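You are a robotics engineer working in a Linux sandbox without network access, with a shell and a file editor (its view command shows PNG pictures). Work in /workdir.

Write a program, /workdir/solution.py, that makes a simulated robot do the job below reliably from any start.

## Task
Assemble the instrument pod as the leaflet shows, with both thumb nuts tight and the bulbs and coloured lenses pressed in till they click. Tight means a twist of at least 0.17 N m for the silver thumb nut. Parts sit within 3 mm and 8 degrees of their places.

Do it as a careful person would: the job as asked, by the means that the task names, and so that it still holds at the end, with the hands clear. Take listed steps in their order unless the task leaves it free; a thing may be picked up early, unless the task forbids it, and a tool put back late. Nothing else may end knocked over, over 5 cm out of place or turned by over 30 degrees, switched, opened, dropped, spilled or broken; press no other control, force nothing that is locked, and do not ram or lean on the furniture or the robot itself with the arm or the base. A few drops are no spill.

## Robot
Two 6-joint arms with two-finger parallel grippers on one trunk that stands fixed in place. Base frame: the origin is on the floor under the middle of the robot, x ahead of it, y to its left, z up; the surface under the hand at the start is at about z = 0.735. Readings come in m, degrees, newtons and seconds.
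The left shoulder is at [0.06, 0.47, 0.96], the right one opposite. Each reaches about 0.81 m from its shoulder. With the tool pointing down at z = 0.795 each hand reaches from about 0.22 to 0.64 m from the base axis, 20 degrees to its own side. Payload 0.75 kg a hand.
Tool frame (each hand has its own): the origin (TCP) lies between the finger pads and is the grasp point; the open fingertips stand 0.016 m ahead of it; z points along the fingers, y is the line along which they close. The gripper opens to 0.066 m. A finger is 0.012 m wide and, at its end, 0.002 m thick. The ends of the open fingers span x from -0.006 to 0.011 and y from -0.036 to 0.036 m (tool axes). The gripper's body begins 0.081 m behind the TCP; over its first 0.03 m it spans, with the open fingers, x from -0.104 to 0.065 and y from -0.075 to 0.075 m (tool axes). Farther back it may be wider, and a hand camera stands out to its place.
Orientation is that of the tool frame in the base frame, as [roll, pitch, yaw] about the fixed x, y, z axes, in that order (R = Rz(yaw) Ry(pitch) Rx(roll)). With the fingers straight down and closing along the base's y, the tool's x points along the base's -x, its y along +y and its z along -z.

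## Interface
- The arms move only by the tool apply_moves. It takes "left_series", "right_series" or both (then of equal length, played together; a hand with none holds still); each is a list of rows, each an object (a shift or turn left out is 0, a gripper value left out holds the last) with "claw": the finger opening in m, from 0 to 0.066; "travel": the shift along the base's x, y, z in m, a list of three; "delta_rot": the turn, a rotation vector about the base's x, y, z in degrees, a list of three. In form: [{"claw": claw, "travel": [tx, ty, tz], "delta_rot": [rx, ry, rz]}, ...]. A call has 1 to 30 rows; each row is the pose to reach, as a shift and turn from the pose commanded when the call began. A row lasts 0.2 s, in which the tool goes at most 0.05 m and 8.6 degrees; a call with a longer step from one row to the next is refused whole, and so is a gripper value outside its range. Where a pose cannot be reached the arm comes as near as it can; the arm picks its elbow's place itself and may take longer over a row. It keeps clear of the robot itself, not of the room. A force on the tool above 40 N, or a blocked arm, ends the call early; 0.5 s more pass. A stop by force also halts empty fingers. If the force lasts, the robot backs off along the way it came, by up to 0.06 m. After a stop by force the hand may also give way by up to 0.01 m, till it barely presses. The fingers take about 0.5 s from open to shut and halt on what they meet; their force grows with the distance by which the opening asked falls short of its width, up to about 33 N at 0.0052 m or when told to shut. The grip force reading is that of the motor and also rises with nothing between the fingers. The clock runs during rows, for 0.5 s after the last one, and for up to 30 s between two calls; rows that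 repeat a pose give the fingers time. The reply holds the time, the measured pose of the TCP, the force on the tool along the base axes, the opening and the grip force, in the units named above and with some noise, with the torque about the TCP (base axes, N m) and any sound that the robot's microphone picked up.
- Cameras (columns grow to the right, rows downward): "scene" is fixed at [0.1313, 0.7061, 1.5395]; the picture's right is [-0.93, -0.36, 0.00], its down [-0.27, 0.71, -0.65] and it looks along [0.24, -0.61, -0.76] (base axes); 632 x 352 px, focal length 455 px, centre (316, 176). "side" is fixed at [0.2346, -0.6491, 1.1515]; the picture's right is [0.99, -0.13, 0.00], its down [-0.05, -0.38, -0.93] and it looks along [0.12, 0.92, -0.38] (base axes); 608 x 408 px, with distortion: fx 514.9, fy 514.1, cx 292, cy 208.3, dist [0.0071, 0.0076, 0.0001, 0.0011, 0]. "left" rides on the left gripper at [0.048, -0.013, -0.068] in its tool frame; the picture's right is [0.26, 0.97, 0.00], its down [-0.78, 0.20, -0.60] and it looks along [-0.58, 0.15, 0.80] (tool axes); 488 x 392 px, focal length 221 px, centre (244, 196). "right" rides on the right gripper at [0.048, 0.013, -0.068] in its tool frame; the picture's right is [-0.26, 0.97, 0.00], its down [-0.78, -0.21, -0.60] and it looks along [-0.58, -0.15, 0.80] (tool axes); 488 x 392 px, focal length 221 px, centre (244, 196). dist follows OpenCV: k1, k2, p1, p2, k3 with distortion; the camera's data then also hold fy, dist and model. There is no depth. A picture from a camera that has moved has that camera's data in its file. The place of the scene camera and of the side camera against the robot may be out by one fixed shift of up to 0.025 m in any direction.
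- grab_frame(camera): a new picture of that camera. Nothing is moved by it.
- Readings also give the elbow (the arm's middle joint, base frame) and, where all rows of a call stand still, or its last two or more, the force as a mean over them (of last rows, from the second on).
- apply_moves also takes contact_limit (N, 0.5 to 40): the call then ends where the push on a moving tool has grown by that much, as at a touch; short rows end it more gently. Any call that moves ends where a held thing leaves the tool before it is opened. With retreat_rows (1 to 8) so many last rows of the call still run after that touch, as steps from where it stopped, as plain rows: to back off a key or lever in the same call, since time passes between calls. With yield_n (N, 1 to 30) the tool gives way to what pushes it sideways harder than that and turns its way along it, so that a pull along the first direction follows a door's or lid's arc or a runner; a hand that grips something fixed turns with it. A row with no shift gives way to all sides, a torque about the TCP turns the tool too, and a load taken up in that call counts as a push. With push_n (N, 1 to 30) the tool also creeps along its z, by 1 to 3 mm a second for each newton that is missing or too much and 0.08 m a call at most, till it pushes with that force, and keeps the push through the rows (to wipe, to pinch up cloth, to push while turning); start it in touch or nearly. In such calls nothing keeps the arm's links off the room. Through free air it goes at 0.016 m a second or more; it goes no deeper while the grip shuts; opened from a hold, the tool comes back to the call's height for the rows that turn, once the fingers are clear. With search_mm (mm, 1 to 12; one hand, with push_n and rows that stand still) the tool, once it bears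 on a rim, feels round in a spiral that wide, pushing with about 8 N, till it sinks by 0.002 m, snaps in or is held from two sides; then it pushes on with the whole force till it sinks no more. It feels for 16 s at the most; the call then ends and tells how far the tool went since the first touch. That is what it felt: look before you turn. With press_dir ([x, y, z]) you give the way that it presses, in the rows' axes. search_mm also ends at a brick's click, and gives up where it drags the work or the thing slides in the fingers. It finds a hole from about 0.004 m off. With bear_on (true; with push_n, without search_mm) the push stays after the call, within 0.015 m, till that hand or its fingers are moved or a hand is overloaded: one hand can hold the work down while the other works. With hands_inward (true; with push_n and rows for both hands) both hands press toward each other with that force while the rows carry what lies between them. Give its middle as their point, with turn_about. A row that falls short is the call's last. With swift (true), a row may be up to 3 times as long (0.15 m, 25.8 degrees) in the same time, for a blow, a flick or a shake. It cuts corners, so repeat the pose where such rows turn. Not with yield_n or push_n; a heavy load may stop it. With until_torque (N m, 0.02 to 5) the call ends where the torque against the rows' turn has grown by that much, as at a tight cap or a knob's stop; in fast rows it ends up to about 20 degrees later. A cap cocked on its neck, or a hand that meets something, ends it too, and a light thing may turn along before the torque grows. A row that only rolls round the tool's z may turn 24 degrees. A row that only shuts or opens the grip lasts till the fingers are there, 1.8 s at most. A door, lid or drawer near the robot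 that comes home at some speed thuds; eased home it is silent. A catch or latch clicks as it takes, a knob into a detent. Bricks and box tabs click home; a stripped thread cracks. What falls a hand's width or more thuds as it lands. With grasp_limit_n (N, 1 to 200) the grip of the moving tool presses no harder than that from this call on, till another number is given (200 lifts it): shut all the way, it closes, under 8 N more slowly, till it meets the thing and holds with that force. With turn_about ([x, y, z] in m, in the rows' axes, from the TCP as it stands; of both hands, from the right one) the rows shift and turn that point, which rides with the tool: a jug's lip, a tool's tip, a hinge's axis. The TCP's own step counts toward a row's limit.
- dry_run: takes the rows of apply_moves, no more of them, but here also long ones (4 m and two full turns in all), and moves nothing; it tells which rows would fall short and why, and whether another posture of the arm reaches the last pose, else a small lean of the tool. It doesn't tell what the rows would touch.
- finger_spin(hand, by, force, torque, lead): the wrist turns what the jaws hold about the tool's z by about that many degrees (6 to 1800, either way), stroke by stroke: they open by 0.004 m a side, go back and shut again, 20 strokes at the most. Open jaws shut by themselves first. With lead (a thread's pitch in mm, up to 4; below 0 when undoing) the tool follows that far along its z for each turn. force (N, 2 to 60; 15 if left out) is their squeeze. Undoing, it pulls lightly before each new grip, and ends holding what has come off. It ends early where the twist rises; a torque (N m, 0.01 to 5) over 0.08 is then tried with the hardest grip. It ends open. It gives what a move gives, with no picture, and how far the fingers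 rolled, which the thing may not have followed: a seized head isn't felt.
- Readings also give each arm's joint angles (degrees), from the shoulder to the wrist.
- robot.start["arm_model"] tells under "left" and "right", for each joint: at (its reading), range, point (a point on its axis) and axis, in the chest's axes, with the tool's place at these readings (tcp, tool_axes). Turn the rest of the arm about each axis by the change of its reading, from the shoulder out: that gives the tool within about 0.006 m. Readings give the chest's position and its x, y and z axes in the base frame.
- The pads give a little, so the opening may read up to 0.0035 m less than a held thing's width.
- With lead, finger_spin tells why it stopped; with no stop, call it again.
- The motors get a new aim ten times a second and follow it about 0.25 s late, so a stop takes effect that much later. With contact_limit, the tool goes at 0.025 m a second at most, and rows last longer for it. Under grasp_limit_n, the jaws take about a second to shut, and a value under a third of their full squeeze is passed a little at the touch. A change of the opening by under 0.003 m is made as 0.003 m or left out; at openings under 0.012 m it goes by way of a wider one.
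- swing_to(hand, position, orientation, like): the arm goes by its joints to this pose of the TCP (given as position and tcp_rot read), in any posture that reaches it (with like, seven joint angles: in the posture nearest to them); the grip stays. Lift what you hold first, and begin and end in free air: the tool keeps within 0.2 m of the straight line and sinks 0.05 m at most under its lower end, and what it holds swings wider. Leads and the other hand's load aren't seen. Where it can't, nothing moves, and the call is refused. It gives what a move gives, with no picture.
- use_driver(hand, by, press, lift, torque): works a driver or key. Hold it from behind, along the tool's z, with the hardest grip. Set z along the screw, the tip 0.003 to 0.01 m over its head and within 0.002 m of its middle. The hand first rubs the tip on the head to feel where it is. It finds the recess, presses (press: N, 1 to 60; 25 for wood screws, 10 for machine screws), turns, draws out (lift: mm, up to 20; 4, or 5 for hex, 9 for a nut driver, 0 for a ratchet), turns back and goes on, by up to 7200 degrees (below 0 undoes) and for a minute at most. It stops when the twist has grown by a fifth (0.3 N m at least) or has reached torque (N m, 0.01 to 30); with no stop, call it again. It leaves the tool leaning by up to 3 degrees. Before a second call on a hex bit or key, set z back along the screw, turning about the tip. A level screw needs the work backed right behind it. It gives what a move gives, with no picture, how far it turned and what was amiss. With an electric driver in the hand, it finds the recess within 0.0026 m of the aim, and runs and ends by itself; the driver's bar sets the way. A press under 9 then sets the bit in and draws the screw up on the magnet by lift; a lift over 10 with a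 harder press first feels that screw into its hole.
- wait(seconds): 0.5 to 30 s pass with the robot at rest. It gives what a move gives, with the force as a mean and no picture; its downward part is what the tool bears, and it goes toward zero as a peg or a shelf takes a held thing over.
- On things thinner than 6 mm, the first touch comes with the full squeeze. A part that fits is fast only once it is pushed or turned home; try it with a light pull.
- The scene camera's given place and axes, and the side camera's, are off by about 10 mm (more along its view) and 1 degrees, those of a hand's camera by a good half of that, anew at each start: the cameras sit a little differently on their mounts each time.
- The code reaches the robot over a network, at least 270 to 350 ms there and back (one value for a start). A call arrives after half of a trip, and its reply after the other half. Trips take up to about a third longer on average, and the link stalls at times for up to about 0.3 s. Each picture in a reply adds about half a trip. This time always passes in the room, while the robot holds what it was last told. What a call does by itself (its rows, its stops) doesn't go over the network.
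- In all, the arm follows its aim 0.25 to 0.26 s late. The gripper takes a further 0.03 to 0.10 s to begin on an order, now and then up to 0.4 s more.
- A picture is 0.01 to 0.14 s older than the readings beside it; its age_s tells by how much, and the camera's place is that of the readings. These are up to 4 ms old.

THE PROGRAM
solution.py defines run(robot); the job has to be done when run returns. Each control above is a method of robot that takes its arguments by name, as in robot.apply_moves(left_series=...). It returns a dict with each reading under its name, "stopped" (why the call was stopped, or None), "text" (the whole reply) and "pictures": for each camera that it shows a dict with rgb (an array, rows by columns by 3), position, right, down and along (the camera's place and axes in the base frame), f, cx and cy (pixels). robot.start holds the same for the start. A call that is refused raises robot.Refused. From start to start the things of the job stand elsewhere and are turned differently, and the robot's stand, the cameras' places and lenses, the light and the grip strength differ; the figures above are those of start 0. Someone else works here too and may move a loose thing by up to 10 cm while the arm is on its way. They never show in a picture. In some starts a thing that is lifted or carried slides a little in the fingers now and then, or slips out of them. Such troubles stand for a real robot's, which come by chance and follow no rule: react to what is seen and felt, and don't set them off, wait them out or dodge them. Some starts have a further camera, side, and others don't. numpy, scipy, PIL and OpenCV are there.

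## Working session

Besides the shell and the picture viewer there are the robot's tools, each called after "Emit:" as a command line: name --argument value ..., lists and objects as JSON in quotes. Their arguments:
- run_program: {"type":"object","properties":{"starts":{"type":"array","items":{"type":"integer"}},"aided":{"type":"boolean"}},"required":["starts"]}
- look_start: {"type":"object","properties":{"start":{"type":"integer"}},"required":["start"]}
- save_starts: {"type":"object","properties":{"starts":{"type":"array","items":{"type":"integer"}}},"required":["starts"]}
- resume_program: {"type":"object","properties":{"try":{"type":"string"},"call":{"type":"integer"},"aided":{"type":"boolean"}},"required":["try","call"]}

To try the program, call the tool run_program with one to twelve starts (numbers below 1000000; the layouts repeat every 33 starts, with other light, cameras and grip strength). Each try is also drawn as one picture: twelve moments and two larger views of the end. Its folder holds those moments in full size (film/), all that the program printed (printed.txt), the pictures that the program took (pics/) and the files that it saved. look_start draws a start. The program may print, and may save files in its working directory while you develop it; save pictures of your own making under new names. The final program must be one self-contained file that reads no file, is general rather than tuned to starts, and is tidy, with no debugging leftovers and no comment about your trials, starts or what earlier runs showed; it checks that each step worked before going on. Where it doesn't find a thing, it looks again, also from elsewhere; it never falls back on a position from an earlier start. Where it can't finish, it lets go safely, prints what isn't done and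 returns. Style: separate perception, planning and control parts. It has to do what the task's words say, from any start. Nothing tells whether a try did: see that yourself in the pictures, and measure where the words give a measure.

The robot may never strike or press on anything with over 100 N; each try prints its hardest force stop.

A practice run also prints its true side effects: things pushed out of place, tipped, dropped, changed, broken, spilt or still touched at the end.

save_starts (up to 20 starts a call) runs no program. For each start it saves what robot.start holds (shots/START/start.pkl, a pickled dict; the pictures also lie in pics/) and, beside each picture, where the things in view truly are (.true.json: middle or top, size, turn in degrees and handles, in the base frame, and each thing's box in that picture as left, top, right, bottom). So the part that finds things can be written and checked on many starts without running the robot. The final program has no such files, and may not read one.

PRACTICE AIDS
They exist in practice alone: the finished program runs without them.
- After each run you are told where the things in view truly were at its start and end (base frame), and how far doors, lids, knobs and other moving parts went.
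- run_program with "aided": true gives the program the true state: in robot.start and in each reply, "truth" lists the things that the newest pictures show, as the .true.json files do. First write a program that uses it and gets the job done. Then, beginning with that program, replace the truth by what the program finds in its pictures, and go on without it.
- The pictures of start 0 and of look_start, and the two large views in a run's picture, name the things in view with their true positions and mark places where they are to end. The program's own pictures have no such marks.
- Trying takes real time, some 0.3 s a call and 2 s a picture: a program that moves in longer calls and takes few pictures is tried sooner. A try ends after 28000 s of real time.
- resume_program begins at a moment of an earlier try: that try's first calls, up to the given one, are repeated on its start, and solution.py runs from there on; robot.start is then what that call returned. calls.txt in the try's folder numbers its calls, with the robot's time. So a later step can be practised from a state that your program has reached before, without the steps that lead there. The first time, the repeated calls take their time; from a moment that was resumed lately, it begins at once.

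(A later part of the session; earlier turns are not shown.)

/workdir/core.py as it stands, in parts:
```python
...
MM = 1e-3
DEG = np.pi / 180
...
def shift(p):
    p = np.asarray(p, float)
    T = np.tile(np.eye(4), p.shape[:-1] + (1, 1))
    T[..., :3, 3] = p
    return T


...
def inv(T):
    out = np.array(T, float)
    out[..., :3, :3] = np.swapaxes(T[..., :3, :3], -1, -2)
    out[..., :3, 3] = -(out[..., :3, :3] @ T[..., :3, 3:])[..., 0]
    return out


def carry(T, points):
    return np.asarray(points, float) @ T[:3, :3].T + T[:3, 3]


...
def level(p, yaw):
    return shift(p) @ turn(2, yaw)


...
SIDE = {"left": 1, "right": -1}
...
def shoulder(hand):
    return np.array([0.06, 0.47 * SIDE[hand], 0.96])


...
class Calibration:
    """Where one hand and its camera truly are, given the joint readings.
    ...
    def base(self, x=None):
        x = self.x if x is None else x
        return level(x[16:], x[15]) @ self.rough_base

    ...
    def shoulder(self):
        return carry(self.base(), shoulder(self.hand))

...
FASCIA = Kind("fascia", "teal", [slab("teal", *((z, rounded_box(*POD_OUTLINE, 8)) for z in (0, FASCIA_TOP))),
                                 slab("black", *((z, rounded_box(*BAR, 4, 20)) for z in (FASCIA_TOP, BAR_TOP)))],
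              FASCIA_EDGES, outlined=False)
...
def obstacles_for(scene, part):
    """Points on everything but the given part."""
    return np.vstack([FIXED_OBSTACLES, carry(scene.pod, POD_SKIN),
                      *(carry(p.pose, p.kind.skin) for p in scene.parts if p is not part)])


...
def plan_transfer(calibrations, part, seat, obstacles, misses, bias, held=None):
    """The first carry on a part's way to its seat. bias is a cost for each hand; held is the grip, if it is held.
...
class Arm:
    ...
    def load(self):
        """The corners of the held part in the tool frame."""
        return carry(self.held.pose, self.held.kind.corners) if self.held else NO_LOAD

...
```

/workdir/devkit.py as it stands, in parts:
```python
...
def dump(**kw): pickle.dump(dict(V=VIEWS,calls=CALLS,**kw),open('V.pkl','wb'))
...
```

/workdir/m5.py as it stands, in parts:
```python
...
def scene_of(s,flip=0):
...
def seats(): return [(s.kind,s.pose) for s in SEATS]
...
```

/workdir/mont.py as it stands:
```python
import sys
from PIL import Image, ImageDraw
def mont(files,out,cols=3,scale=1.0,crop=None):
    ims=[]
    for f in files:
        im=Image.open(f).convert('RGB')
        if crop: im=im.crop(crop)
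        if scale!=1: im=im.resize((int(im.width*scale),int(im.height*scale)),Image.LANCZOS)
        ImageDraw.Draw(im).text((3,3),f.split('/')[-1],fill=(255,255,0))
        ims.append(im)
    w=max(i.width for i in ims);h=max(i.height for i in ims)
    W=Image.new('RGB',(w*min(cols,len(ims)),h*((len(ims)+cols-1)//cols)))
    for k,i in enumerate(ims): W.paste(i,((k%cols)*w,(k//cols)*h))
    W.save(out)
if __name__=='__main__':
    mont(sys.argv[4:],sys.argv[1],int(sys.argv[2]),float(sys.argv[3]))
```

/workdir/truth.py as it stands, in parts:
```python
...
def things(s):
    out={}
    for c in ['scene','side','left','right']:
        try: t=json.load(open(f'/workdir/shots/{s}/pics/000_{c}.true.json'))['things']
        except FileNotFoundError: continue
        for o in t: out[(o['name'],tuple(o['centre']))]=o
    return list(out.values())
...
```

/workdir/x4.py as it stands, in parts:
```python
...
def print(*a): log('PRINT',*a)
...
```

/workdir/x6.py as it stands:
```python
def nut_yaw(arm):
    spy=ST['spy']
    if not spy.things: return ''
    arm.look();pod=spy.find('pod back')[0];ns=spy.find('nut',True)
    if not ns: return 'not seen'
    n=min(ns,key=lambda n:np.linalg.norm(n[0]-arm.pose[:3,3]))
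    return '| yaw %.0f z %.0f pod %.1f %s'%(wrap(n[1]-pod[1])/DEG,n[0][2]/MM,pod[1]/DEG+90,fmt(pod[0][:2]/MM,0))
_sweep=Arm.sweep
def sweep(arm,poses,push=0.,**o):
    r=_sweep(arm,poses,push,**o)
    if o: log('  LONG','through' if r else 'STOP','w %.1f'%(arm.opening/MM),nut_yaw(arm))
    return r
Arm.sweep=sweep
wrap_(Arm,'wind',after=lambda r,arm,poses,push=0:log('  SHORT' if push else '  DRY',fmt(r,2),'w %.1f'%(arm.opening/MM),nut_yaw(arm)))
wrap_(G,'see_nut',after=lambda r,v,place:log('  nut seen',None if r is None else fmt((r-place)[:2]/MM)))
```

```bash
cd /workdir && cat x4.py && cat devkit.py && cat src/d_calibration.py
```

```text
def wrap_(owner,name,before=None,after=None):
    f=getattr(owner,name) if not isinstance(owner,dict) else owner[name]
    def g(*a,**k):
        if before: before(*a,**k)
        try: r=f(*a,**k)
        except Failed as e:
            if name in('plan','inspect','enter','fit','tighten'): log('  FAILED in',name,e)
            raise
        if after: after(r,*a,**k)
        return r
    if isinstance(owner,dict): owner[name]=g
    else: setattr(owner,name,g)
G=globals();ST={}
def fmt(x,n=1): return '['+' '.join('%.*f'%(n,v) for v in np.ravel(x))+']'
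def tell(name):
    spy=ST['spy']
    if not any('board' in t['name'] for t in spy.things.values()) or not spy.find('pod back'): return
    pod=spy.find('pod back')[0];W=inv(level([*pod[0][:2],0],pod[1]+90*DEG))
    log('  truth',*['%s %s t%s y%.0f;'%(t['name'].split()[-1],fmt(carry(W,p)/MM,0),t['tilt'],wrap(y+yaw_of(W)+90*DEG)/DEG) for p,y,t in spy.find(name.split()[-1] if 'lens' not in name and 'gauge' not in name else name.split()[0],True) if np.linalg.norm(carry(W,p)[:2]*[2,1])<.14 and kind_of(t['name'])],'pod',fmt(pod[0][:2]/MM,0),'%.0f'%(pod[1]/DEG+90))
def tilts(tr,K): return '%.0f/%.0f'%tuple(np.arccos(np.clip(-T[2,2],-1,1))/DEG*np.sign(-T[2,0]+1e-6) for T in(tr.start@tr.grip.approach,tr.goal@tr.grip.tool))+(' MAKESHIFT %.1f w%.0f skew%.0f'%(tr.grip.taking,tr.grip.width/MM,np.linalg.norm(gap(tr.grip.tool,tr.grip.approach)[3:])/DEG) if tr.grip.taking else '')+' roll%.0f'%(np.arcsin((tr.start@tr.grip.approach)[2,1])/DEG)
wrap_(G,'calibrate',after=lambda r,arm,s:(log('calibrated',arm.hand,len(r),fmt(np.linalg.norm(arm.calibration.errors(arm.calibration.x),axis=1),0),'stand %.0f'%(arm.calibration.stand_front/MM)),ST.setdefault('survey',[]).extend(pack(v,h=arm.hand) for v in r)))
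wrap_(Scene,'take_stock',after=lambda r,s,*a:log('stock',*['%s%s t%.0f'%(p.kind.name[:5],fmt(p.middle/MM,0),np.arccos(np.clip(p.pose[2,2],-1,1))/DEG) for p in s.loose()]))
_fs=fit_shape
def fit_shape(views,edges_for,pose,*a):
    f=_fs(views,edges_for,pose,*a);ST['fit']=(f,edges_for,pose,views);return f
def pod_seen(r,s,views,*a):
    f,ef,p,_=ST['fit'];mark(ef(views[-1],f.pose,2).points);log('  pod %.2f/%d'%(f.share,f.good),fmt(gap(p,f.pose)/U6))
wrap_(Scene,'fit_pod',after=pod_seen)
def dials_seen(r,s,view):
    f,ef,p,_=ST['fit'];log('  dials',r,'%.2f/%d'%(f.share,f.good),fmt(gap(p,f.pose)/U6))
wrap_(Scene,'dials_in_place',after=dials_seen)
_refine=refine
def refine(views,kind,pose,steady):
    s=_refine(views,kind,pose,steady);ST.setdefault('ref',[]).append(s)
    if sys._getframe(1).f_code.co_name=='sits': mark(kind.edges(views[-1],s.pose,2).points);log('  sits score %.2f'%s.score,fmt(untwist(s.pose@inv(pose),carry(pose,kind.middle))/U6))
    return s
_kf=Kind.fit
def kf(kind,views,pose,*a):
    f=_kf(kind,views,pose,*a);by=sys._getframe(1).f_code.co_name
    if by in('pick','tighten') and len(views)==1: mark(kind.edges(views[-1],f.pose,2).points);log('  %s share %.2f'%(by,f.share),fmt(untwist(f.pose@inv(pose),carry(pose,kind.middle))/U6))
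    return f
Kind.fit=kf
wrap_(Assembly,'sits',after=lambda r,job,v,part:(log('  sits',r),tell(part.kind.name)))
def inspected(r,b,arm,part):
    for k,v in enumerate(r): mark(part.kind.edges(v,part.pose,2).points,k-len(r))
    log('  inspect',part.kind.name,arm.hand,fmt(part.middle/MM,0),*['%.2f/t%.0f%s'%(s.score,np.arccos(np.clip(s.pose[2,2],-1,1))/DEG,'' if s.steady else 'u') for s in sorted(ST['ref'],key=lambda s:-s.score)[:5]],'views',len(r))
wrap_(Bench,'inspect',before=lambda *a:ST.update(ref=[]),after=inspected)
def held_seen(f,view,mount,held,grasped,opening):
    w=View(view.rgb,view.focal,view.centre,mount);mark(carry(view.pose@inv(mount),held.kind.edges(w,f.pose,2,finger_solids(opening)).points))
    log('  held %.2f/%d'%(f.share,f.good),fmt(untwist(f.pose@inv(held.pose),held.middle)/U6),'open %.1f'%(opening/MM))
wrap_(G,'see_held',after=held_seen)
wrap_(Bench,'pick',before=lambda b,p,tr,v:log('PICK',p.kind.name,b.arms[tr.hand].hand,'final' if tr.final else 'relay',tilts(tr,p.kind),'cost %.1f open %.0f/%.0f'%(tr.cost,tr.opening/MM,tr.release/MM)))
wrap_(Bench,'plan');wrap_(Assembly,'enter');wrap_(Assembly,'fit',before=lambda b,s:log('SEAT',s.kind.name,s.place))
wrap_(Arm,'settle',after=lambda r,arm,goal,*a,**k:log('  settle',fmt(gap(goal,arm.pose)/U6)))
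wrap_(Arm,'push',after=lambda r,arm,pose,a,b:log('  push %.0f'%b,fmt(gap(pose,arm.pose)/U6),fmt(arm.link.reply[arm.hand+'_ft_force'],0)))
wrap_(Assembly,'descend',after=lambda r,b,arm,*a:(log('  height %.1f'%r),arm.look(),tell(arm.held.kind.name)))
wrap_(Bench,'lose',before=lambda b,p:log('LOSE',p.kind.name,fmt(p.middle/MM,0)))
wrap_(G,'plan_teamwork',after=lambda t,*a:log('TEAM',t.hand,t.lean,t.half,fmt(carry(t.brace,FINGERTIPS)/MM,0)));wrap_(Assembly,'tighten');wrap_(Assembly,'thumb',before=lambda *a:log('THUMB'))
def print(*a): log('PRINT',*a)
#X6
KINDS={k.name:k for k in STOCK}
def checkpoint(job,n):
    return dict(n=n,call=len(CALLS),reply={k:v for k,v in job.link.reply.items() if k!='pictures'},arms=[(a.calibration.x,a.calibration.rough_base,a.calibration.nominal_mount,a.white_balance,a.aim,a.parked,a.calibration.stand_front) for a in job.arms],pod=job.scene.pod,parts=[(p.kind.name,p.pose,p.steady,p.seat) for p in job.scene.parts])
def restore(spy,ck):
    job=Assembly.__new__(Assembly);job.link=Link(spy);job.link.reply=ck['reply'];job.scene=Scene();job.scene.pod=job.scene.pod_as_seen=ck['pod'];job.arms=[];job.misses=[[],[]]
    job.scene.parts=[Part(KINDS[n],*r) for n,*r in ck['parts']];CALLS.extend([('',{},{})]*ck['call'])
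    for h,(x,rb,nm,wb,aim,parked,sf) in zip(SIDE,ck['arms']):
        a=Arm.__new__(Arm);a.link,a.hand,a.calibration,a.white_balance,a.held,a.parked=job.link,h,Calibration(h,nm,rb),wb,None,parked;job.link.aims[h]=aim;a.calibration.stand_front=sf;a.calibration.x=x;a.grasp=None;job.arms.append(a)
    return job
def run(robot):
    spy=ST['spy']=Spy(robot);CK=[]
    if RESUME: ck=[c for c in pickle.load(open('/workdir/runs/%s/V.pkl'%RESUME[0],'rb'))['CK'] if c['n']==RESUME[1]][0];job=restore(spy,ck)
    else: job=Assembly(spy)
    def save(): dump(CK=CK,survey=ST.get('survey'),things=[(t['name'],p,y,t) for p,y,t in spy.find('')] if spy.things and not RESUME else [],cal=[(a.calibration.x,a.calibration.rough_base,a.calibration.nominal_mount) for a in job.arms],scene=(job.scene.pod,[(p.kind.name,p.pose,p.steady,p.seat) for p in job.scene.parts]))
    try:
        if not RESUME: job.survey()
        for n,seat in enumerate(SEATS):
            if n in SKIPS.get(START,SKIP) or (RESUME and n<ck['n']): continue
            CK.append(checkpoint(job,n));log('CK',n);job.misses=[[],[]];ST['n']=n
            try:
                part=persist(TRIES,lambda _: job.fit(seat))
                if seat.kind is NUT: job.tighten(part)
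                save()
            except Failed as e:
                log('GAVE UP',n,e)
                if n==5: break
            except Exception:
                log('EXC',traceback.format_exc()[-900:]);job.withdraw()
                if n==5: break
        for arm in job.arms: arm.park()
    except Exception: log(traceback.format_exc()[-900:])
    log('END cpu %.0f wall %.0f mem %d'%(time.process_time(),time.time()-T0,__import__('resource').getrusage(0).ru_maxrss/1e3),'fitted',len(job.scene.fitted()));save()
T0=time.time();STRIP=();THUMB=();import os;START=int(os.getcwd().split('start')[-1]);RESUME=None;SKIP=();SKIPS={};TRIES=4
import pickle,time,traceback,re,sys
np.set_printoptions(precision=2,suppress=True,linewidth=190)
U6=np.repeat([MM,DEG],3)
L=open('log.txt','w');CALLS=[];VIEWS=[];FITS=[];NOW=[0.]
_print=print
def log(*a): _print('[%d %.0fs]'%(len(CALLS),NOW[0]),*a,file=L,flush=True)
def extra(r): return [l for l in r['text'].split('\n') if l and not re.match(r'(t:|left_|right_|chest|\w+ joints allow)',l)]
class Spy:
    "wraps the robot: remembers the truth and logs the calls"
    def __init__(s,robot):
        s.robot=robot;s.start=robot.start;s.Refused=robot.Refused;s.things={};s.last=[];s.note(robot.start)
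    def note(s,r):
        for t in r.get('truth') or []:
            key=[k for k,o in s.things.items() if o['name']==t['name'] and (('bulb' not in t['name'] and 'nut' not in t['name']) or np.linalg.norm(np.subtract(o['centre'],t['centre']))<.008)]
            s.things[key[0] if key else len(s.things)]=t
        s.last=r.get('truth') or s.last
    def __getattr__(s,k):
        def f(**kw):
            try: r=getattr(s.robot,k)(**kw)
            except s.Refused as e: log('REFUSED',k,e);raise
            s.note(r);CALLS.append((k,kw,{a:b for a,b in r.items() if a not in('pictures',)}));NOW[0]=r.get('t',NOW[0])
            if k!='grab_frame':
                x=[l for l in extra(r) if not re.match(r'(Done|Moved|stops so far|The arm (went|swung))',l)]
                if x or r['stopped']: log('   >',k,r['stopped'],' | '.join(x)[:300])
            return r
        return f
    def world(s):
        b=[t for t in s.things.values() if 'board' in t['name']][0]
        return inv(level([*b['centre'][:2],.745],(b['yaw']+90)*DEG)@shift([-.02,0,0]))
    def find(s,name,last=False):
        W=s.world();return [(carry(W,t['centre']),t.get('yaw',0)*DEG+yaw_of(W),t) for t in (s.last if last else s.things.values()) if name in t['name']]
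def pack(v,**kw): return dict(rgb=cv2.imencode('.jpg',np.clip(v.rgb*.8,0,255).astype(np.uint8),[cv2.IMWRITE_JPEG_QUALITY,98,cv2.IMWRITE_JPEG_SAMPLING_FACTOR,cv2.IMWRITE_JPEG_SAMPLING_FACTOR_444])[1],pose=v.pose.copy(),hidden=None if v.hidden is None else np.packbits(v.hidden),**kw)
_look=Arm.look
def look(arm):
    v=_look(arm);VIEWS.append(pack(v,h=arm.hand,q=arm.q,tool=arm.pose,opening=arm.opening,call=len(CALLS),by=sys._getframe(1).f_code.co_name+'<'+sys._getframe(2).f_code.co_name,held=arm.held and (arm.held.kind.name,arm.held.pose),marks=[],truth=CALLS[-1][2].get('truth')));return v
Arm.look=look
def mark(points,n=-1): VIEWS[n]['marks'].append(points)
def dump(**kw): pickle.dump(dict(V=VIEWS,calls=CALLS,**kw),open('V.pkl','wb'))
def kind_of(n): return BULB if 'bulb' in n else NUT if 'nut' in n else FASCIA if 'fascia' in n else GAUGES[0] if 'speed' in n else GAUGES[1] if 'fuel' in n else LENSES[n.split()[0]] if 'lens' in n else None


# ======================================================================================
# Perception: top views, fitting a shape to pictures, and calibration of the arms
# ======================================================================================

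@dataclass
class Grid:
    """A top view of the world: rows run along x and columns along y."""
    x: tuple
    y: tuple
    step: float

    def points(self, z):
        x, y = np.meshgrid(np.arange(*self.x, self.step), np.arange(*self.y, self.step), indexing="ij")
        return np.stack([x, y, np.full_like(x, z)], -1)

    def place(self, row, column):
        return np.array([self.x[0] + row * self.step, self.y[0] + column * self.step])


def top_view(view, grid, z):
    """The picture laid on the plane at height z, and how sharply it shows each cell (0 if not at all)."""
    points = grid.points(z)
    ray = view.eye - points
    distance = np.linalg.norm(ray, axis=-1)
    sharpness = view.sees(points) * np.maximum(ray[..., 2] / distance - 0.4, 0) / distance ** 2
    return view.colours(np.clip(view.project(points), -1, 2000)), sharpness


def mosaic(views, grid, z, feature):
    """A feature of the colours, averaged over the pictures on the plane at height z."""
    total = weight = 0
    for view in views:
        rgb, sharpness = top_view(view, grid, z)
        total, weight = total + feature(rgb) * sharpness[..., None], weight + sharpness
    return (total / (weight[..., None] + 1e-6)).astype(np.float32)


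def box_distance(points, x, y, half_x, half_y, corner=0):
    """Signed distance (mm) of points (m) from a level rectangle with round corners (mm)."""
    d = abs(points[..., :2] / MM - (x, y)) - (half_x - corner, half_y - corner)
    return np.linalg.norm(np.maximum(d, 0), axis=-1) + np.minimum(d.max(-1), 0) - corner


def floor_height(points):
    return np.where(box_distance(points, *BOARD) < 0, 0, TABLE_Z)


def best_placement(image, grid, pattern, radius, yaws):
    """The level pose at which a pattern (a function of points in its own frame) matches a top view best."""
    n = int(radius / grid.step)
    span = (-n * grid.step, (n + 0.5) * grid.step)
    local = Grid(span, span, grid.step).points(0)
    padded = cv2.copyMakeBorder(image, n, n, n, n, cv2.BORDER_CONSTANT)
    best = (-np.inf, None)
    for yaw in yaws:
        template = pattern(carry(turn(2, -yaw), local)).astype(np.float32)
        score = cv2.matchTemplate(padded, template, cv2.TM_CCORR) / abs(template).sum()
        cell = np.unravel_index(score.argmax(), score.shape)
        if score[cell] > best[0]:
            best = (score[cell], level([*grid.place(*cell), 0], yaw))
    return best


def ramp(value, low, high):
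    return np.clip((value - low) / (high - low), 0, 1)


def warmth(rgb):
    return (rgb[..., 0] - rgb[..., 2]) / (rgb[..., 0] + rgb[..., 2] + 20)


def find_board(views):
    """Rough pose of the wooden board, with the dark pod on it, on the blue table; None if it isn't there."""
    wood = np.median(np.concatenate([v.rgb[~v.hidden & (warmth(v.rgb) > 0.1)] for v in views]) @ LIGHT)

    def feature(rgb):
        dark = ramp(rgb @ LIGHT / wood, 0.6, 0.45)
        return np.stack([(2 * ramp(warmth(rgb), 0, -0.1) - 1) * (1 - dark), dark], -1)

    def pattern(p):
        d = box_distance(p, *BOARD)
        bare = (d < 0) & (box_distance(p, 58, 0, 105, 115) > 0)
        return np.stack([(d > 0) * (d < 40) - 1.0 * bare, 1.5 * (box_distance(p, *POD_OUTLINE) < 0) - bare], -1)

    grid = Grid((-0.3, 0.4), (-0.6, 0.6), 0.004)
    score, pose = best_placement(mosaic(views, grid, 0, feature), grid, pattern, 0.38, np.arange(-16, 17, 2) * DEG)
    return pose if score > 0.15 else None


def wood_colour(views):
    grid = Grid((-0.11, 0.15), (-0.29, 0.29), 0.006)
    bare = box_distance(grid.points(0), 58, 0, 115, 125) > 0
    tops = [top_view(view, grid, 0) for view in views]
    return np.median(np.concatenate([rgb[(seen > 0) & bare & (warmth(rgb) > 0.1)] for rgb, seen in tops]), 0)


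def spread(metres, radians):
    """Information matrix of a pose that is known to within these lengths and angles."""
    return np.diag(np.r_[np.broadcast_to(metres, 3), np.broadcast_to(radians, 3)] ** -2.0)


def fit_shape(views, edges_for, pose, prior, reaches, middle=(0, 0, 0)):
    """Moves a shape until its edges lie on those in the pictures; edges_for(view, pose, reach) gives them.

    The cameras' poses are each a little off, so the matches are counted for each picture by itself.
    """
    start = pose
    for reach in reaches:
        found = [match_edges(v, edges_for(v, pose, reach), reach) for v in views]
        centre = carry(pose, middle)
        step, information = robust_step(
            np.vstack([m.rows(centre) for m in found]), np.concatenate([m.offset for m in found]),
            np.concatenate([m.weight for m in found]), reach / 4, prior, untwist(start @ inv(pose), centre))
        pose = twist(step, centre) @ pose
    if len(views) == 1:
        return Fit(pose, information, found[0].good(), found[0].expected)
    singles = [fit_shape([v], edges_for, pose, spread(0.7 * MM, 0.1 * DEG), (3, 2, 2), middle) for v in views]
    return Fit(pose, information, sum(f.good for f in singles), sum(f.expected for f in singles))


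@dataclass
class Fit:
    pose: np.ndarray
    information: np.ndarray
    good: int
    expected: int

    @property
    def share(self):
        return self.good / max(self.expected, 1)


def from_above(view, edges):
    """Leaves out what is seen at a grazing angle, where edges crowd and hide each other."""
    return edges.only(unit(view.eye - edges.points)[:, 2] > 0.42)


def rigid(edges):
    return lambda view, pose, reach: from_above(view, edges.moved(pose))


def fit_camera(view, pod, doubt, reaches):
    """The camera's pose from the edges of the board and of the pod, whose own pose is corrected and returned too."""
    start, view = view.pose, View(**vars(view))
    hold = np.zeros((9, 9))
    hold[:6, :6] = spread(20 * MM, 4 * DEG)
    for reach in reaches:
        fixed, loose = (match_edges(view, from_above(view, e), reach) for e in (BOARD_EDGES, POD_EDGES.moved(pod)))
        A = np.block([[-fixed.rows(view.eye), np.zeros((len(fixed.index), 3))],
                      [-loose.rows(view.eye), loose.rows(pod[:3, 3])[:, [0, 1, 5]]]])
        hold[6:, 6:] = np.diag((np.array([1, 1, 0.5 * DEG / MM]) * (doubt if reach > 3 else 10 * MM)) ** -2.0)
        step, information = robust_step(A, np.r_[fixed.offset, loose.offset], np.r_[fixed.weight, loose.weight],
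                                        reach / 4, hold, np.r_[gap(view.pose, start), 0, 0, 0])
        view.pose = twist(step[:6], view.eye) @ view.pose
        pod = twist(np.r_[step[6:8], 0, 0, 0, step[8]], pod[:3, 3]) @ pod
    slide = information[:6, 6:]
    own = information[:6, :6] - slide @ np.linalg.solve(information[6:, 6:] + hold[6:, 6:], slide.T)
    return Fit(view.pose, own, fixed.good() + loose.good(), fixed.expected + loose.expected), pod


def find_stand(view, base):
    """How far ahead in an arm's frame the robot's stand ends, by the first clear edge in a picture from above it."""
    grid = Grid((STAND_FRONT - 0.02, STAND_FRONT + 0.021), (-0.3, 0.3), 2 * MM)
    points = carry(base, grid.points(STAND_TOP))
    change = np.linalg.norm(np.diff(view.colours(view.project(points)), axis=0), axis=-1)
    strength = (np.minimum(change, 25) * view.sees(points)[1:]).sum(1)
    strength -= strength.min()
    return grid.place(np.argmax(strength > 0.6 * strength.max()) + 1, 0)[0]


USUAL_BASE = shift([-0.39, -0.03, -0.745])
STAND_FRONT, STAND_TOP = 0.178, 0.833


class Calibration:
    """Where one hand and its camera truly are, given the joint readings.

    The unknowns are the camera's seat on the hand (6), offsets of the joints after the first (5), the give
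    of four joints under the arm's weight, and the turn (1) and shift (3) of the arm's base.
    """
    UNCERTAINTY = np.r_[[7 * MM] * 3, np.array([1, 1, 1, 1, 1, 3, 3, 3, 1.5, 1.5, 1.5, 1.5, 4]) * DEG, [25 * MM] * 3]
    SCATTER = np.linalg.inv(spread(0.3 * MM, 0.06 * DEG))

    def __init__(self, hand, mount, rough_base):
        self.hand, self.nominal_mount, self.rough_base = hand, mount, rough_base
        self.x = np.zeros(len(self.UNCERTAINTY))
        self.sightings = []
        self.stand_front = STAND_FRONT

    def offsets(self, q, x):
        give = weight_levers(self.hand, q)[..., 1:] * x[11:15]
        return np.r_[0, x[6:11]] + give @ np.eye(4, 6, 1)

    def base(self, x=None):
        x = self.x if x is None else x
        return level(x[16:], x[15]) @ self.rough_base

    def tool(self, q, x=None):
        x = self.x if x is None else x
        return self.base(x) @ forward(self.hand, q + self.offsets(q, x))

    def mount(self, x=None):
        return twist((self.x if x is None else x)[:6], self.nominal_mount[:3, 3]) @ self.nominal_mount

    def joints(self, T, bend):
        """The joint readings at which the tool truly has the pose T."""
        q = inverse(self.hand, inv(self.base()) @ T, bend)
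        return q - self.offsets(q - np.r_[0, self.x[6:11]], self.x)

    def wrist_bend(self, q):
        return q[..., 4] + self.x[9]

    def shoulder(self):
        return carry(self.base(), shoulder(self.hand))

    def past_stand(self, eyes, points):
        """By how much the lines of sight down to some points clear the edge of the robot's stand."""
        eyes, points = carry(inv(self.base()), eyes), carry(inv(self.base()), points)
        share = np.clip((eyes[..., 2] - STAND_TOP) / np.maximum(eyes[..., 2] - points[..., 2], 1e-6), 0, None)
        return eyes[..., 0] + share * (points - eyes)[..., 0] - self.stand_front

    def add(self, q, fit):
        """Takes in a fitted camera pose: in the world at the joint readings q, or on the hand if q is None."""
        information = fit.information @ np.linalg.inv(np.eye(6) + self.SCATTER @ fit.information)
        values, vectors = np.linalg.eigh((information + information.T) / 2)
        self.sightings.append((q, fit.pose, np.sqrt(np.maximum(values, 0))[:, None] * vectors.T))
        for _ in range(3):
            errors = self.errors(self.x)
            weight = 1 / np.sqrt(1 + (errors ** 2).sum(1, keepdims=True) / max(25, np.median((errors ** 2).sum(1))))
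            steps = np.diag(self.UNCERTAINTY * 1e-4)
            J = np.stack([((self.errors(self.x + s) - errors) * weight).ravel() * 1e4 for s in steps], 1)
            self.x = self.x - self.UNCERTAINTY * np.linalg.solve(
                J.T @ J + np.eye(len(self.x)), J.T @ (errors * weight).ravel() + self.x / self.UNCERTAINTY)

    def errors(self, x):
        in_world = np.array([q is not None for q, _, _ in self.sightings])
        tools = np.tile(np.eye(4), (len(in_world), 1, 1))
        if in_world.any():
            tools[in_world] = self.tool(np.array([q for q, _, _ in self.sightings if q is not None]), x)
        cameras, seen = tools @ self.mount(x), np.array([pose for _, pose, _ in self.sightings])
        turns = Rotation.from_matrix((cameras @ inv(seen))[:, :3, :3]).as_rotvec()
        gaps = np.hstack([cameras[:, :3, 3] - seen[:, :3, 3], turns])
        return np.einsum("nij,nj->ni", np.array([w for _, _, w in self.sightings]), gaps)


def fit_mount(view, opening):
    """The camera's pose on the hand, from a view (posed in the tool frame) of the open fingertips."""
    edges = finger_edges(opening)
    guesses = itertools.product((0, -7 * MM, 7 * MM), (0, -7 * MM, 7 * MM), (0, -9 * MM, 9 * MM))
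    fits = []
    for guess in guesses:
        fits.append(fit_shape([view], lambda _, pose, __: edges.moved(pose), shift(guess), spread(10 * MM, DEG),
                              (20, 14, 10, 7, 5, 3, 2, 2)))
        if fits[-1].share > 0.9:
            break
    fit = max(fits, key=lambda f: f.share)
    pose = inv(fit.pose) @ view.pose
    lever = np.eye(6)
    lever[:3, 3:] = np.cross(np.eye(3), pose[:3, 3])
    return Fit(pose, lever.T @ fit.information @ lever, fit.good, fit.expected)
```

```bash
cd /workdir && nproc && free -m && ls runs/*/V.pkl | tr '\n' ' ' && cat build.py
```

```text
2
               total        used        free      shared  buff/cache   available
Mem:            3984         405        3437          13         405        3579
Swap:              0           0           0
runs/009_start10/V.pkl runs/009_start13/V.pkl runs/009_start14/V.pkl runs/009_start17/V.pkl runs/009_start20/V.pkl runs/009_start25/V.pkl runs/009_start26/V.pkl runs/009_start3/V.pkl runs/009_start7/V.pkl runs/009_start8/V.pkl runs/010_start0/V.pkl runs/010_start1/V.pkl runs/010_start4/V.pkl runs/013_start4/V.pkl runs/016_start1/V.pkl runs/016_start4/V.pkl runs/017_start1/V.pkl runs/017_start4/V.pkl runs/018_start12/V.pkl runs/018_start16/V.pkl runs/018_start19/V.pkl runs/018_start4/V.pkl runs/018_start6/V.pkl runs/020_start0/V.pkl runs/020_start1/V.pkl runs/020_start10/V.pkl runs/020_start11/V.pkl runs/020_start24/V.pkl runs/020_start26/V.pkl runs/020_start28/V.pkl runs/020_start32/V.pkl runs/020_start5/V.pkl runs/020_start7/V.pkl runs/020_start8/V.pkl runs/020_start9/V.pkl runs/021_start33/V.pkl runs/021_start34/V.pkl runs/021_start41/V.pkl runs/021_start48/V.pkl runs/021_start51/V.pkl runs/021_start54/V.pkl runs/021_start55/V.pkl runs/021_start56/V.pkl runs/021_start57/V.pkl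 runs/021_start61/V.pkl runs/021_start63/V.pkl runs/021_start64/V.pkl runs/022_start34/V.pkl runs/022_start38/V.pkl runs/022_start41/V.pkl runs/022_start43/V.pkl runs/022_start48/V.pkl runs/022_start51/V.pkl runs/022_start57/V.pkl runs/022_start60/V.pkl runs/022_start62/V.pkl runs/023_start67/V.pkl runs/023_start68/V.pkl runs/023_start69/V.pkl runs/023_start71/V.pkl runs/023_start73/V.pkl runs/023_start76/V.pkl runs/023_start77/V.pkl runs/023_start79/V.pkl runs/023_start83/V.pkl runs/023_start91/V.pkl runs/023_start92/V.pkl runs/023_start98/V.pkl import glob,sys
code=''.join(open(f).read() for f in sorted(glob.glob('/workdir/src/[a-z]_*.py')))
open('/workdir/core.py','w').write(code)
if len(sys.argv)>1: open('/workdir/solution.py','w').write(code if sys.argv[1]=='final' else code+'\n'+open('/workdir/devkit.py').read()+'\n'+open(sys.argv[1]).read().replace('#X6',open('/workdir/x6.py').read())+'\n'.join(sys.argv[2:])+'\n')
```

```bash
cd /workdir && cat > pool.py <<'E'
from m5 import *
import os
def board_W(th):
    b=[t for t in th if 'board' in t['name']][0];return inv(level([*b['centre'][:2],.745],(b['yaw']+90)*DEG)@shift([-.02,0,0]))
if not os.path.exists('POOL.pkl'):
    P=[]
    for f in sorted(glob.glob('runs/02[13]_start*/V.pkl')):
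        s=int(f.split('start')[1].split('/')[0]);D=pickle.load(open(f,'rb'));W=board_W(truth.things(s%33))
        P.append((s,[(x,inv(W)@rb,nm,sf) for x,rb,nm,wb,aim,parked,sf in D['CK'][0]['arms']],W));del D
    pickle.dump(P,open('POOL.pkl','wb'))
POOL=pickle.load(open('POOL.pkl','rb'))
def cals_for(layout,k):
    W=board_W(truth.things(layout));s,arms,W0=POOL[k%len(POOL)];out=[]
    for h,(x,rb,nm,sf) in zip(SIDE,arms):
        c=Calibration(h,nm,W0@rb);c.x=x.copy();E=inv(W0)@c.base();c.x[15:]=0;c.rough_base=W@E;c.stand_front=sf;out.append(c)
    return out
if __name__=='__main__':
    for k,(s,arms,W0) in enumerate(POOL):
        cs=cals_for(s%33,k)
        print(s,*[((carry(inv(W0),c.shoulder())-shoulder(c.hand))/MM).round() for c in cs],*[(c.x[6:11]/DEG).round(1) for c in cs],[round(c.stand_front,3) for c in cs])
E
python3 pool.py
```

```text
33 [ 5. -1. -0.] [-3.  2. -0.] [ 0.3 -0.1 -0.1  1.9  0. ] [ 0.3 -0.5 -3.7 -0.7 -1.9] [np.float64(0.172), np.float64(0.192)]
34 [ 3.  3. -2.] [1. 3. 2.] [-0.3 -0.4 -2.   1.7  2.3] [ 0.7 -0.2 -3.   0.4  1.1] [np.float64(0.17), np.float64(0.184)]
41 [-5.  2. -1.] [1. 1. 1.] [-0.  -0.2 -1.5 -0.8  5.6] [ 0.2  0.1 -0.8  0.6  2. ] [np.float64(0.18), np.float64(0.178)]
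48 [ 6.  5. -1.] [ 3.  1. -2.] [-0.4  0.2 -2.3  0.7  3.4] [-0.  -0.4  2.6  3.1  5.5] [np.float64(0.17), np.float64(0.192)]
51 [ 2. -3.  1.] [ 5. -2. -4.] [ 0.3 -0.   3.   0.4 -3.4] [-0.4 -0.2  1.6  2.6 -1.3] [np.float64(0.18), np.float64(0.17)]
54 [12.  3.  1.] [-14.   2.   1.] [ 0.3  0.5 -1.3  2.4  1.2] [ 0.   0.4  1.7 -3.7 -3.3] [np.float64(0.166), np.float64(0.182)]
55 [ 9. -4.  2.] [ 6. -2. -1.] [ 0.4  0.5  3.   2.2 -0.6] [ 0.   0.1  1.1  1.9 -0.8] [np.float64(0.174), np.float64(0.172)]
56 [ 6. -7.  1.] [-2. -1.  1.] [-0.1  0.6  2.3  2.   0.5] [ 0.3  0.2 -1.1 -1.  -0.5] [np.float64(0.172), np.float64(0.184)]
57 [-1.  3. -1.] [ 5. -1. -0.] [-0.2 -0.1 -2.8 -0.3  2.4] [-0.6  0.8  2.8  1.6  1.9] [np.float64(0.174), np.float64(0.174)]
61 [-3. -1.  1.] [-8.  0. -0.] [ 0.3  0.3  2.8 -1.9 -1.2] [ 0.1 -0.1  1.3 -1.1  2.1] [np.float64(0.188), np.float64(0.178)]
63 [-4. -2. -1.] [-8.  0.  2.] [-0.   0.2 -0.3 -0.3 -0.2] [ 0.4  0.  -0.7 -3.   1.2] [np.float64(0.18), np.float64(0.188)]
64 [-8. -2.  2.] [ 1.  1. -0.] [ 0.3  0.3  0.5 -2.2  2.3] [-0.2  0.4  0.1  0.2  0.4] [np.float64(0.186), np.float64(0.176)]
67 [ 4.  1. -2.] [2. 3. 2.] [-0.2 -0.4 -2.   1.6  2.3] [ 0.4  0.  -3.1  0.4  1.3] [np.float64(0.17), np.float64(0.182)]
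68 [ 2. -6.  1.] [ 1. -1.  0.] [ 0.2  0.7  4.6  0.5 -0.2] [ 0.3 -0.   1.8  0.4  0.8] [np.float64(0.192), np.float64(0.168)]
69 [-7. -1.  2.] [-10.   5.   1.] [ 0.1  0.6  0.4 -2.3 -3.1] [ 0.5 -0.1 -4.  -2.8  1.8] [np.float64(0.186), np.float64(0.194)]
71 [-3.  2. -0.] [-5.  5.  2.] [ 0.4 -0.4  0.  -0.5 -1.2] [-0.1  0.8 -1.4 -0.5 -0.2] [np.float64(0.182), np.float64(0.182)]
73 [-4. -1.  2.] [ 4. -5. -2.] [-0.2  0.7 -1.5 -1.5 -1.5] [-0.4 -0.   4.6  0.8  2.1] [np.float64(0.174), np.float64(0.164)]
76 [-5. -6.  1.] [2. 4. 1.] [ 0.5 -0.3  3.5 -1.3  1.7] [ 0.6 -0.  -3.8  1.3 -2. ] [np.float64(0.188), np.float64(0.184)]
77 [-5. -1. -1.] [15.  2.  2.] [ 0.1 -0.2 -0.8 -0.7 -1.4] [ 0.3  0.3 -2.7  3.7  2.7] [np.float64(0.178), np.float64(0.17)]
79 [ 4.  1. -1.] [-6. -1. -3.] [-0.7  0.8 -2.1  0.3  1.1] [-0.  -0.8  2.  -0.4 -0.4] [np.float64(0.168), np.float64(0.176)]
83 [ 1. -3.  1.] [ 9. -3. -2.] [ 0.3  0.2  1.4  0.1 -0.1] [-0.3  0.1  2.   2.3 -2.6] [np.float64(0.178), np.float64(0.166)]
91 [-2.  0. -1.] [ 4. -3. -3.] [ 0.4 -0.4 -0.6  0.2  0.3] [-0.4 -0.1  3.2  1.7  3.2] [np.float64(0.178), np.float64(0.164)]
92 [ 2. -1.  1.] [-4.  2.  0.] [ 0.   0.5 -1.9  0.4  1.9] [-0.1  0.4 -2.1 -1.7  1.3] [np.float64(0.17), np.float64(0.188)]
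98 [ 5. -1.  2.] [-9.  3.  2.] [ 0.   0.7  0.5  0.5 -3.1] [ 0.5  0.3 -3.  -2.7  3.8] [np.float64(0.174), np.float64(0.194)]
```

```bash
cd /workdir && cat > m18.py <<'E'
from pool import *
rng=np.random.default_rng(0)
for s in map(int,sys.argv[1:]):
    o=''
    for k in range(len(POOL)):
        sc,_=scene_of(s);cals=cals_for(s,k)
        sc.pod=level([*rng.normal(0,2*MM,2),0],rng.normal(0,1.5*DEG))
        p=[p for p in sc.parts if p.kind is FASCIA][0]
        for K,seat in seats()[:5]:
            q=[q for q in sc.parts if q.kind is K and q.seat is None][0];q.seat=seat;q.pose=sc.pod@seat
        try:
            tr=plan_transfer(cals,p,sc.pod@seats()[5][1],obstacles_for(sc,p),([],[]),(0,0))
            o+=' %s%s%.0f'%('LR'[tr.hand],'' if tr.final else 'r',tr.cost)
        except Failed: o+=' FAIL'
    print(s,o,flush=True)
E
(OMP_NUM_THREADS=1 python3 m18.py 2 4 14 16 17 > m18a.txt & OMP_NUM_THREADS=1 python3 m18.py 20 22 23 31 32 > m18b.txt; wait); cat m18a.txt m18b.txt
```

```text
2  R2 R2 R2 R1 R2 R3 R2 R2 R2 R2 R2 R2 R1 R2 R2 R2 R2 R1 R1 R2 R2 R2 R2 FAIL
4  L1 L1 L1 L1 L1 L1 L1 L1 L1 L1 L1 L1 L1 L1 L1 L1 L1 L1 L1 L1 L1 L1 L1 L1
14  R1 R1 R1 R1 R1 FAIL R1 R2 R1 R2 R2 R1 R1 R1 R2 R1 R1 R1 R1 R2 R1 R1 R1 R2
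16  L1 L1 L2 L1 L1 L1 L1 L1 L2 L1 L1 L2 L1 L1 L2 L2 L2 L1 L2 L1 L1 L1 L1 L1
17  L1 L1 L2 L1 L1 L1 L1 L1 L2 L2 L1 L2 L1 L1 L2 L2 L2 L1 L2 L1 L1 L2 L1 L1
20  L1 L1 L1 L1 L1 L1 L1 L1 L1 L1 L1 L1 L1 L1 L1 L1 L1 L1 L1 L1 L1 L1 L1 L1
22  L1 L1 L1 L1 L1 L1 L1 L1 L1 L1 L1 L1 L1 L1 L1 L1 L1 L1 L1 L1 L1 L1 L1 L1
23  L1 L1 L1 L1 L1 L1 L1 L1 L1 L1 L1 L1 L1 L1 L1 L1 L1 L1 L1 L1 L1 L1 L1 L1
31  Rr3 Rr3 Rr3 Rr4 Rr3 Rr3 Rr3 Rr3 Rr3 Rr3 Rr3 Rr3 Rr3 Rr3 Rr3 Rr3 Rr3 Rr3 Rr3 Rr3 Rr3 Rr3 Rr3 Rr3
32  Rr4 Rr4 Rr4 Rr4 Rr4 FAIL Rr4 Rr4 Rr4 Rr4 Rr5 Rr4 Rr4 Rr4 Rr4 Rr4 Rr4 Rr4 Rr4 Rr4 Rr4 Rr4 Rr4 Rr4
```

```bash
cd /workdir && ls runs/024_start115/pics | grep png | awk -F_ '$1>290 && $1<380' | tr '\n' ' '; grep -c grab_frame runs/024_start115/calls.txt; awk '/grab_frame/{n++} $1<=255{m=n} END{print m}' runs/024_start115/calls.txt; ls runs/024_start115/pics/*.png | wc -l; cat runs/024_start115/pics/003_left.json; ls runs/024_start115/pics/*.png | sed -n '68,90p' | tr '\n' ' '
```

```text
294_left.png 296_left.png 298_left.png 300_left.png 303_left.png 305_left.png 307_left.png 309_left.png 311_left.png 313_left.png 315_left.png 317_left.png 322_left.png 325_left.png 329_left.png 331_left.png 333_left.png 345_left.png 359_left.png 361_left.png 364_right.png 368_right.png 375_right.png 379_right.png 174
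69
178
{"position": [0.227, 0.2045, 1.0728], "right": [0.6196, 0.7835, 0.0474], "down": [0.6838, -0.5684, 0.4575], "along": [0.3854, -0.251, -0.888], "f": 221.3, "cx": 244.0, "cy": 196.0, "age_s": 0.027}runs/024_start115/pics/235_left.png runs/024_start115/pics/239_left.png runs/024_start115/pics/241_left.png runs/024_start115/pics/244_left.png runs/024_start115/pics/255_left.png runs/024_start115/pics/258_left.png runs/024_start115/pics/260_left.png runs/024_start115/pics/262_left.png runs/024_start115/pics/268_left.png runs/024_start115/pics/274_left.png runs/024_start115/pics/280_left.png runs/024_start115/pics/282_left.png runs/024_start115/pics/294_left.png runs/024_start115/pics/296_left.png runs/024_start115/pics/298_left.png runs/024_start115/pics/300_left.png runs/024_start115/pics/303_left.png runs/024_start115/pics/305_left.png runs/024_start115/pics/307_left.png runs/024_start115/pics/309_left.png runs/024_start115/pics/311_left.png runs/024_start115/pics/313_left.png runs/024_start115/pics/315_left.png 
```

```bash
cd /workdir && P=runs/024_start115/pics; python3 mont.py v/f115.png 3 0.85 $P/294_left.png $P/296_left.png $P/298_left.png $P/300_left.png $P/315_left.png $P/317_left.png
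```

```text
(no output)
```

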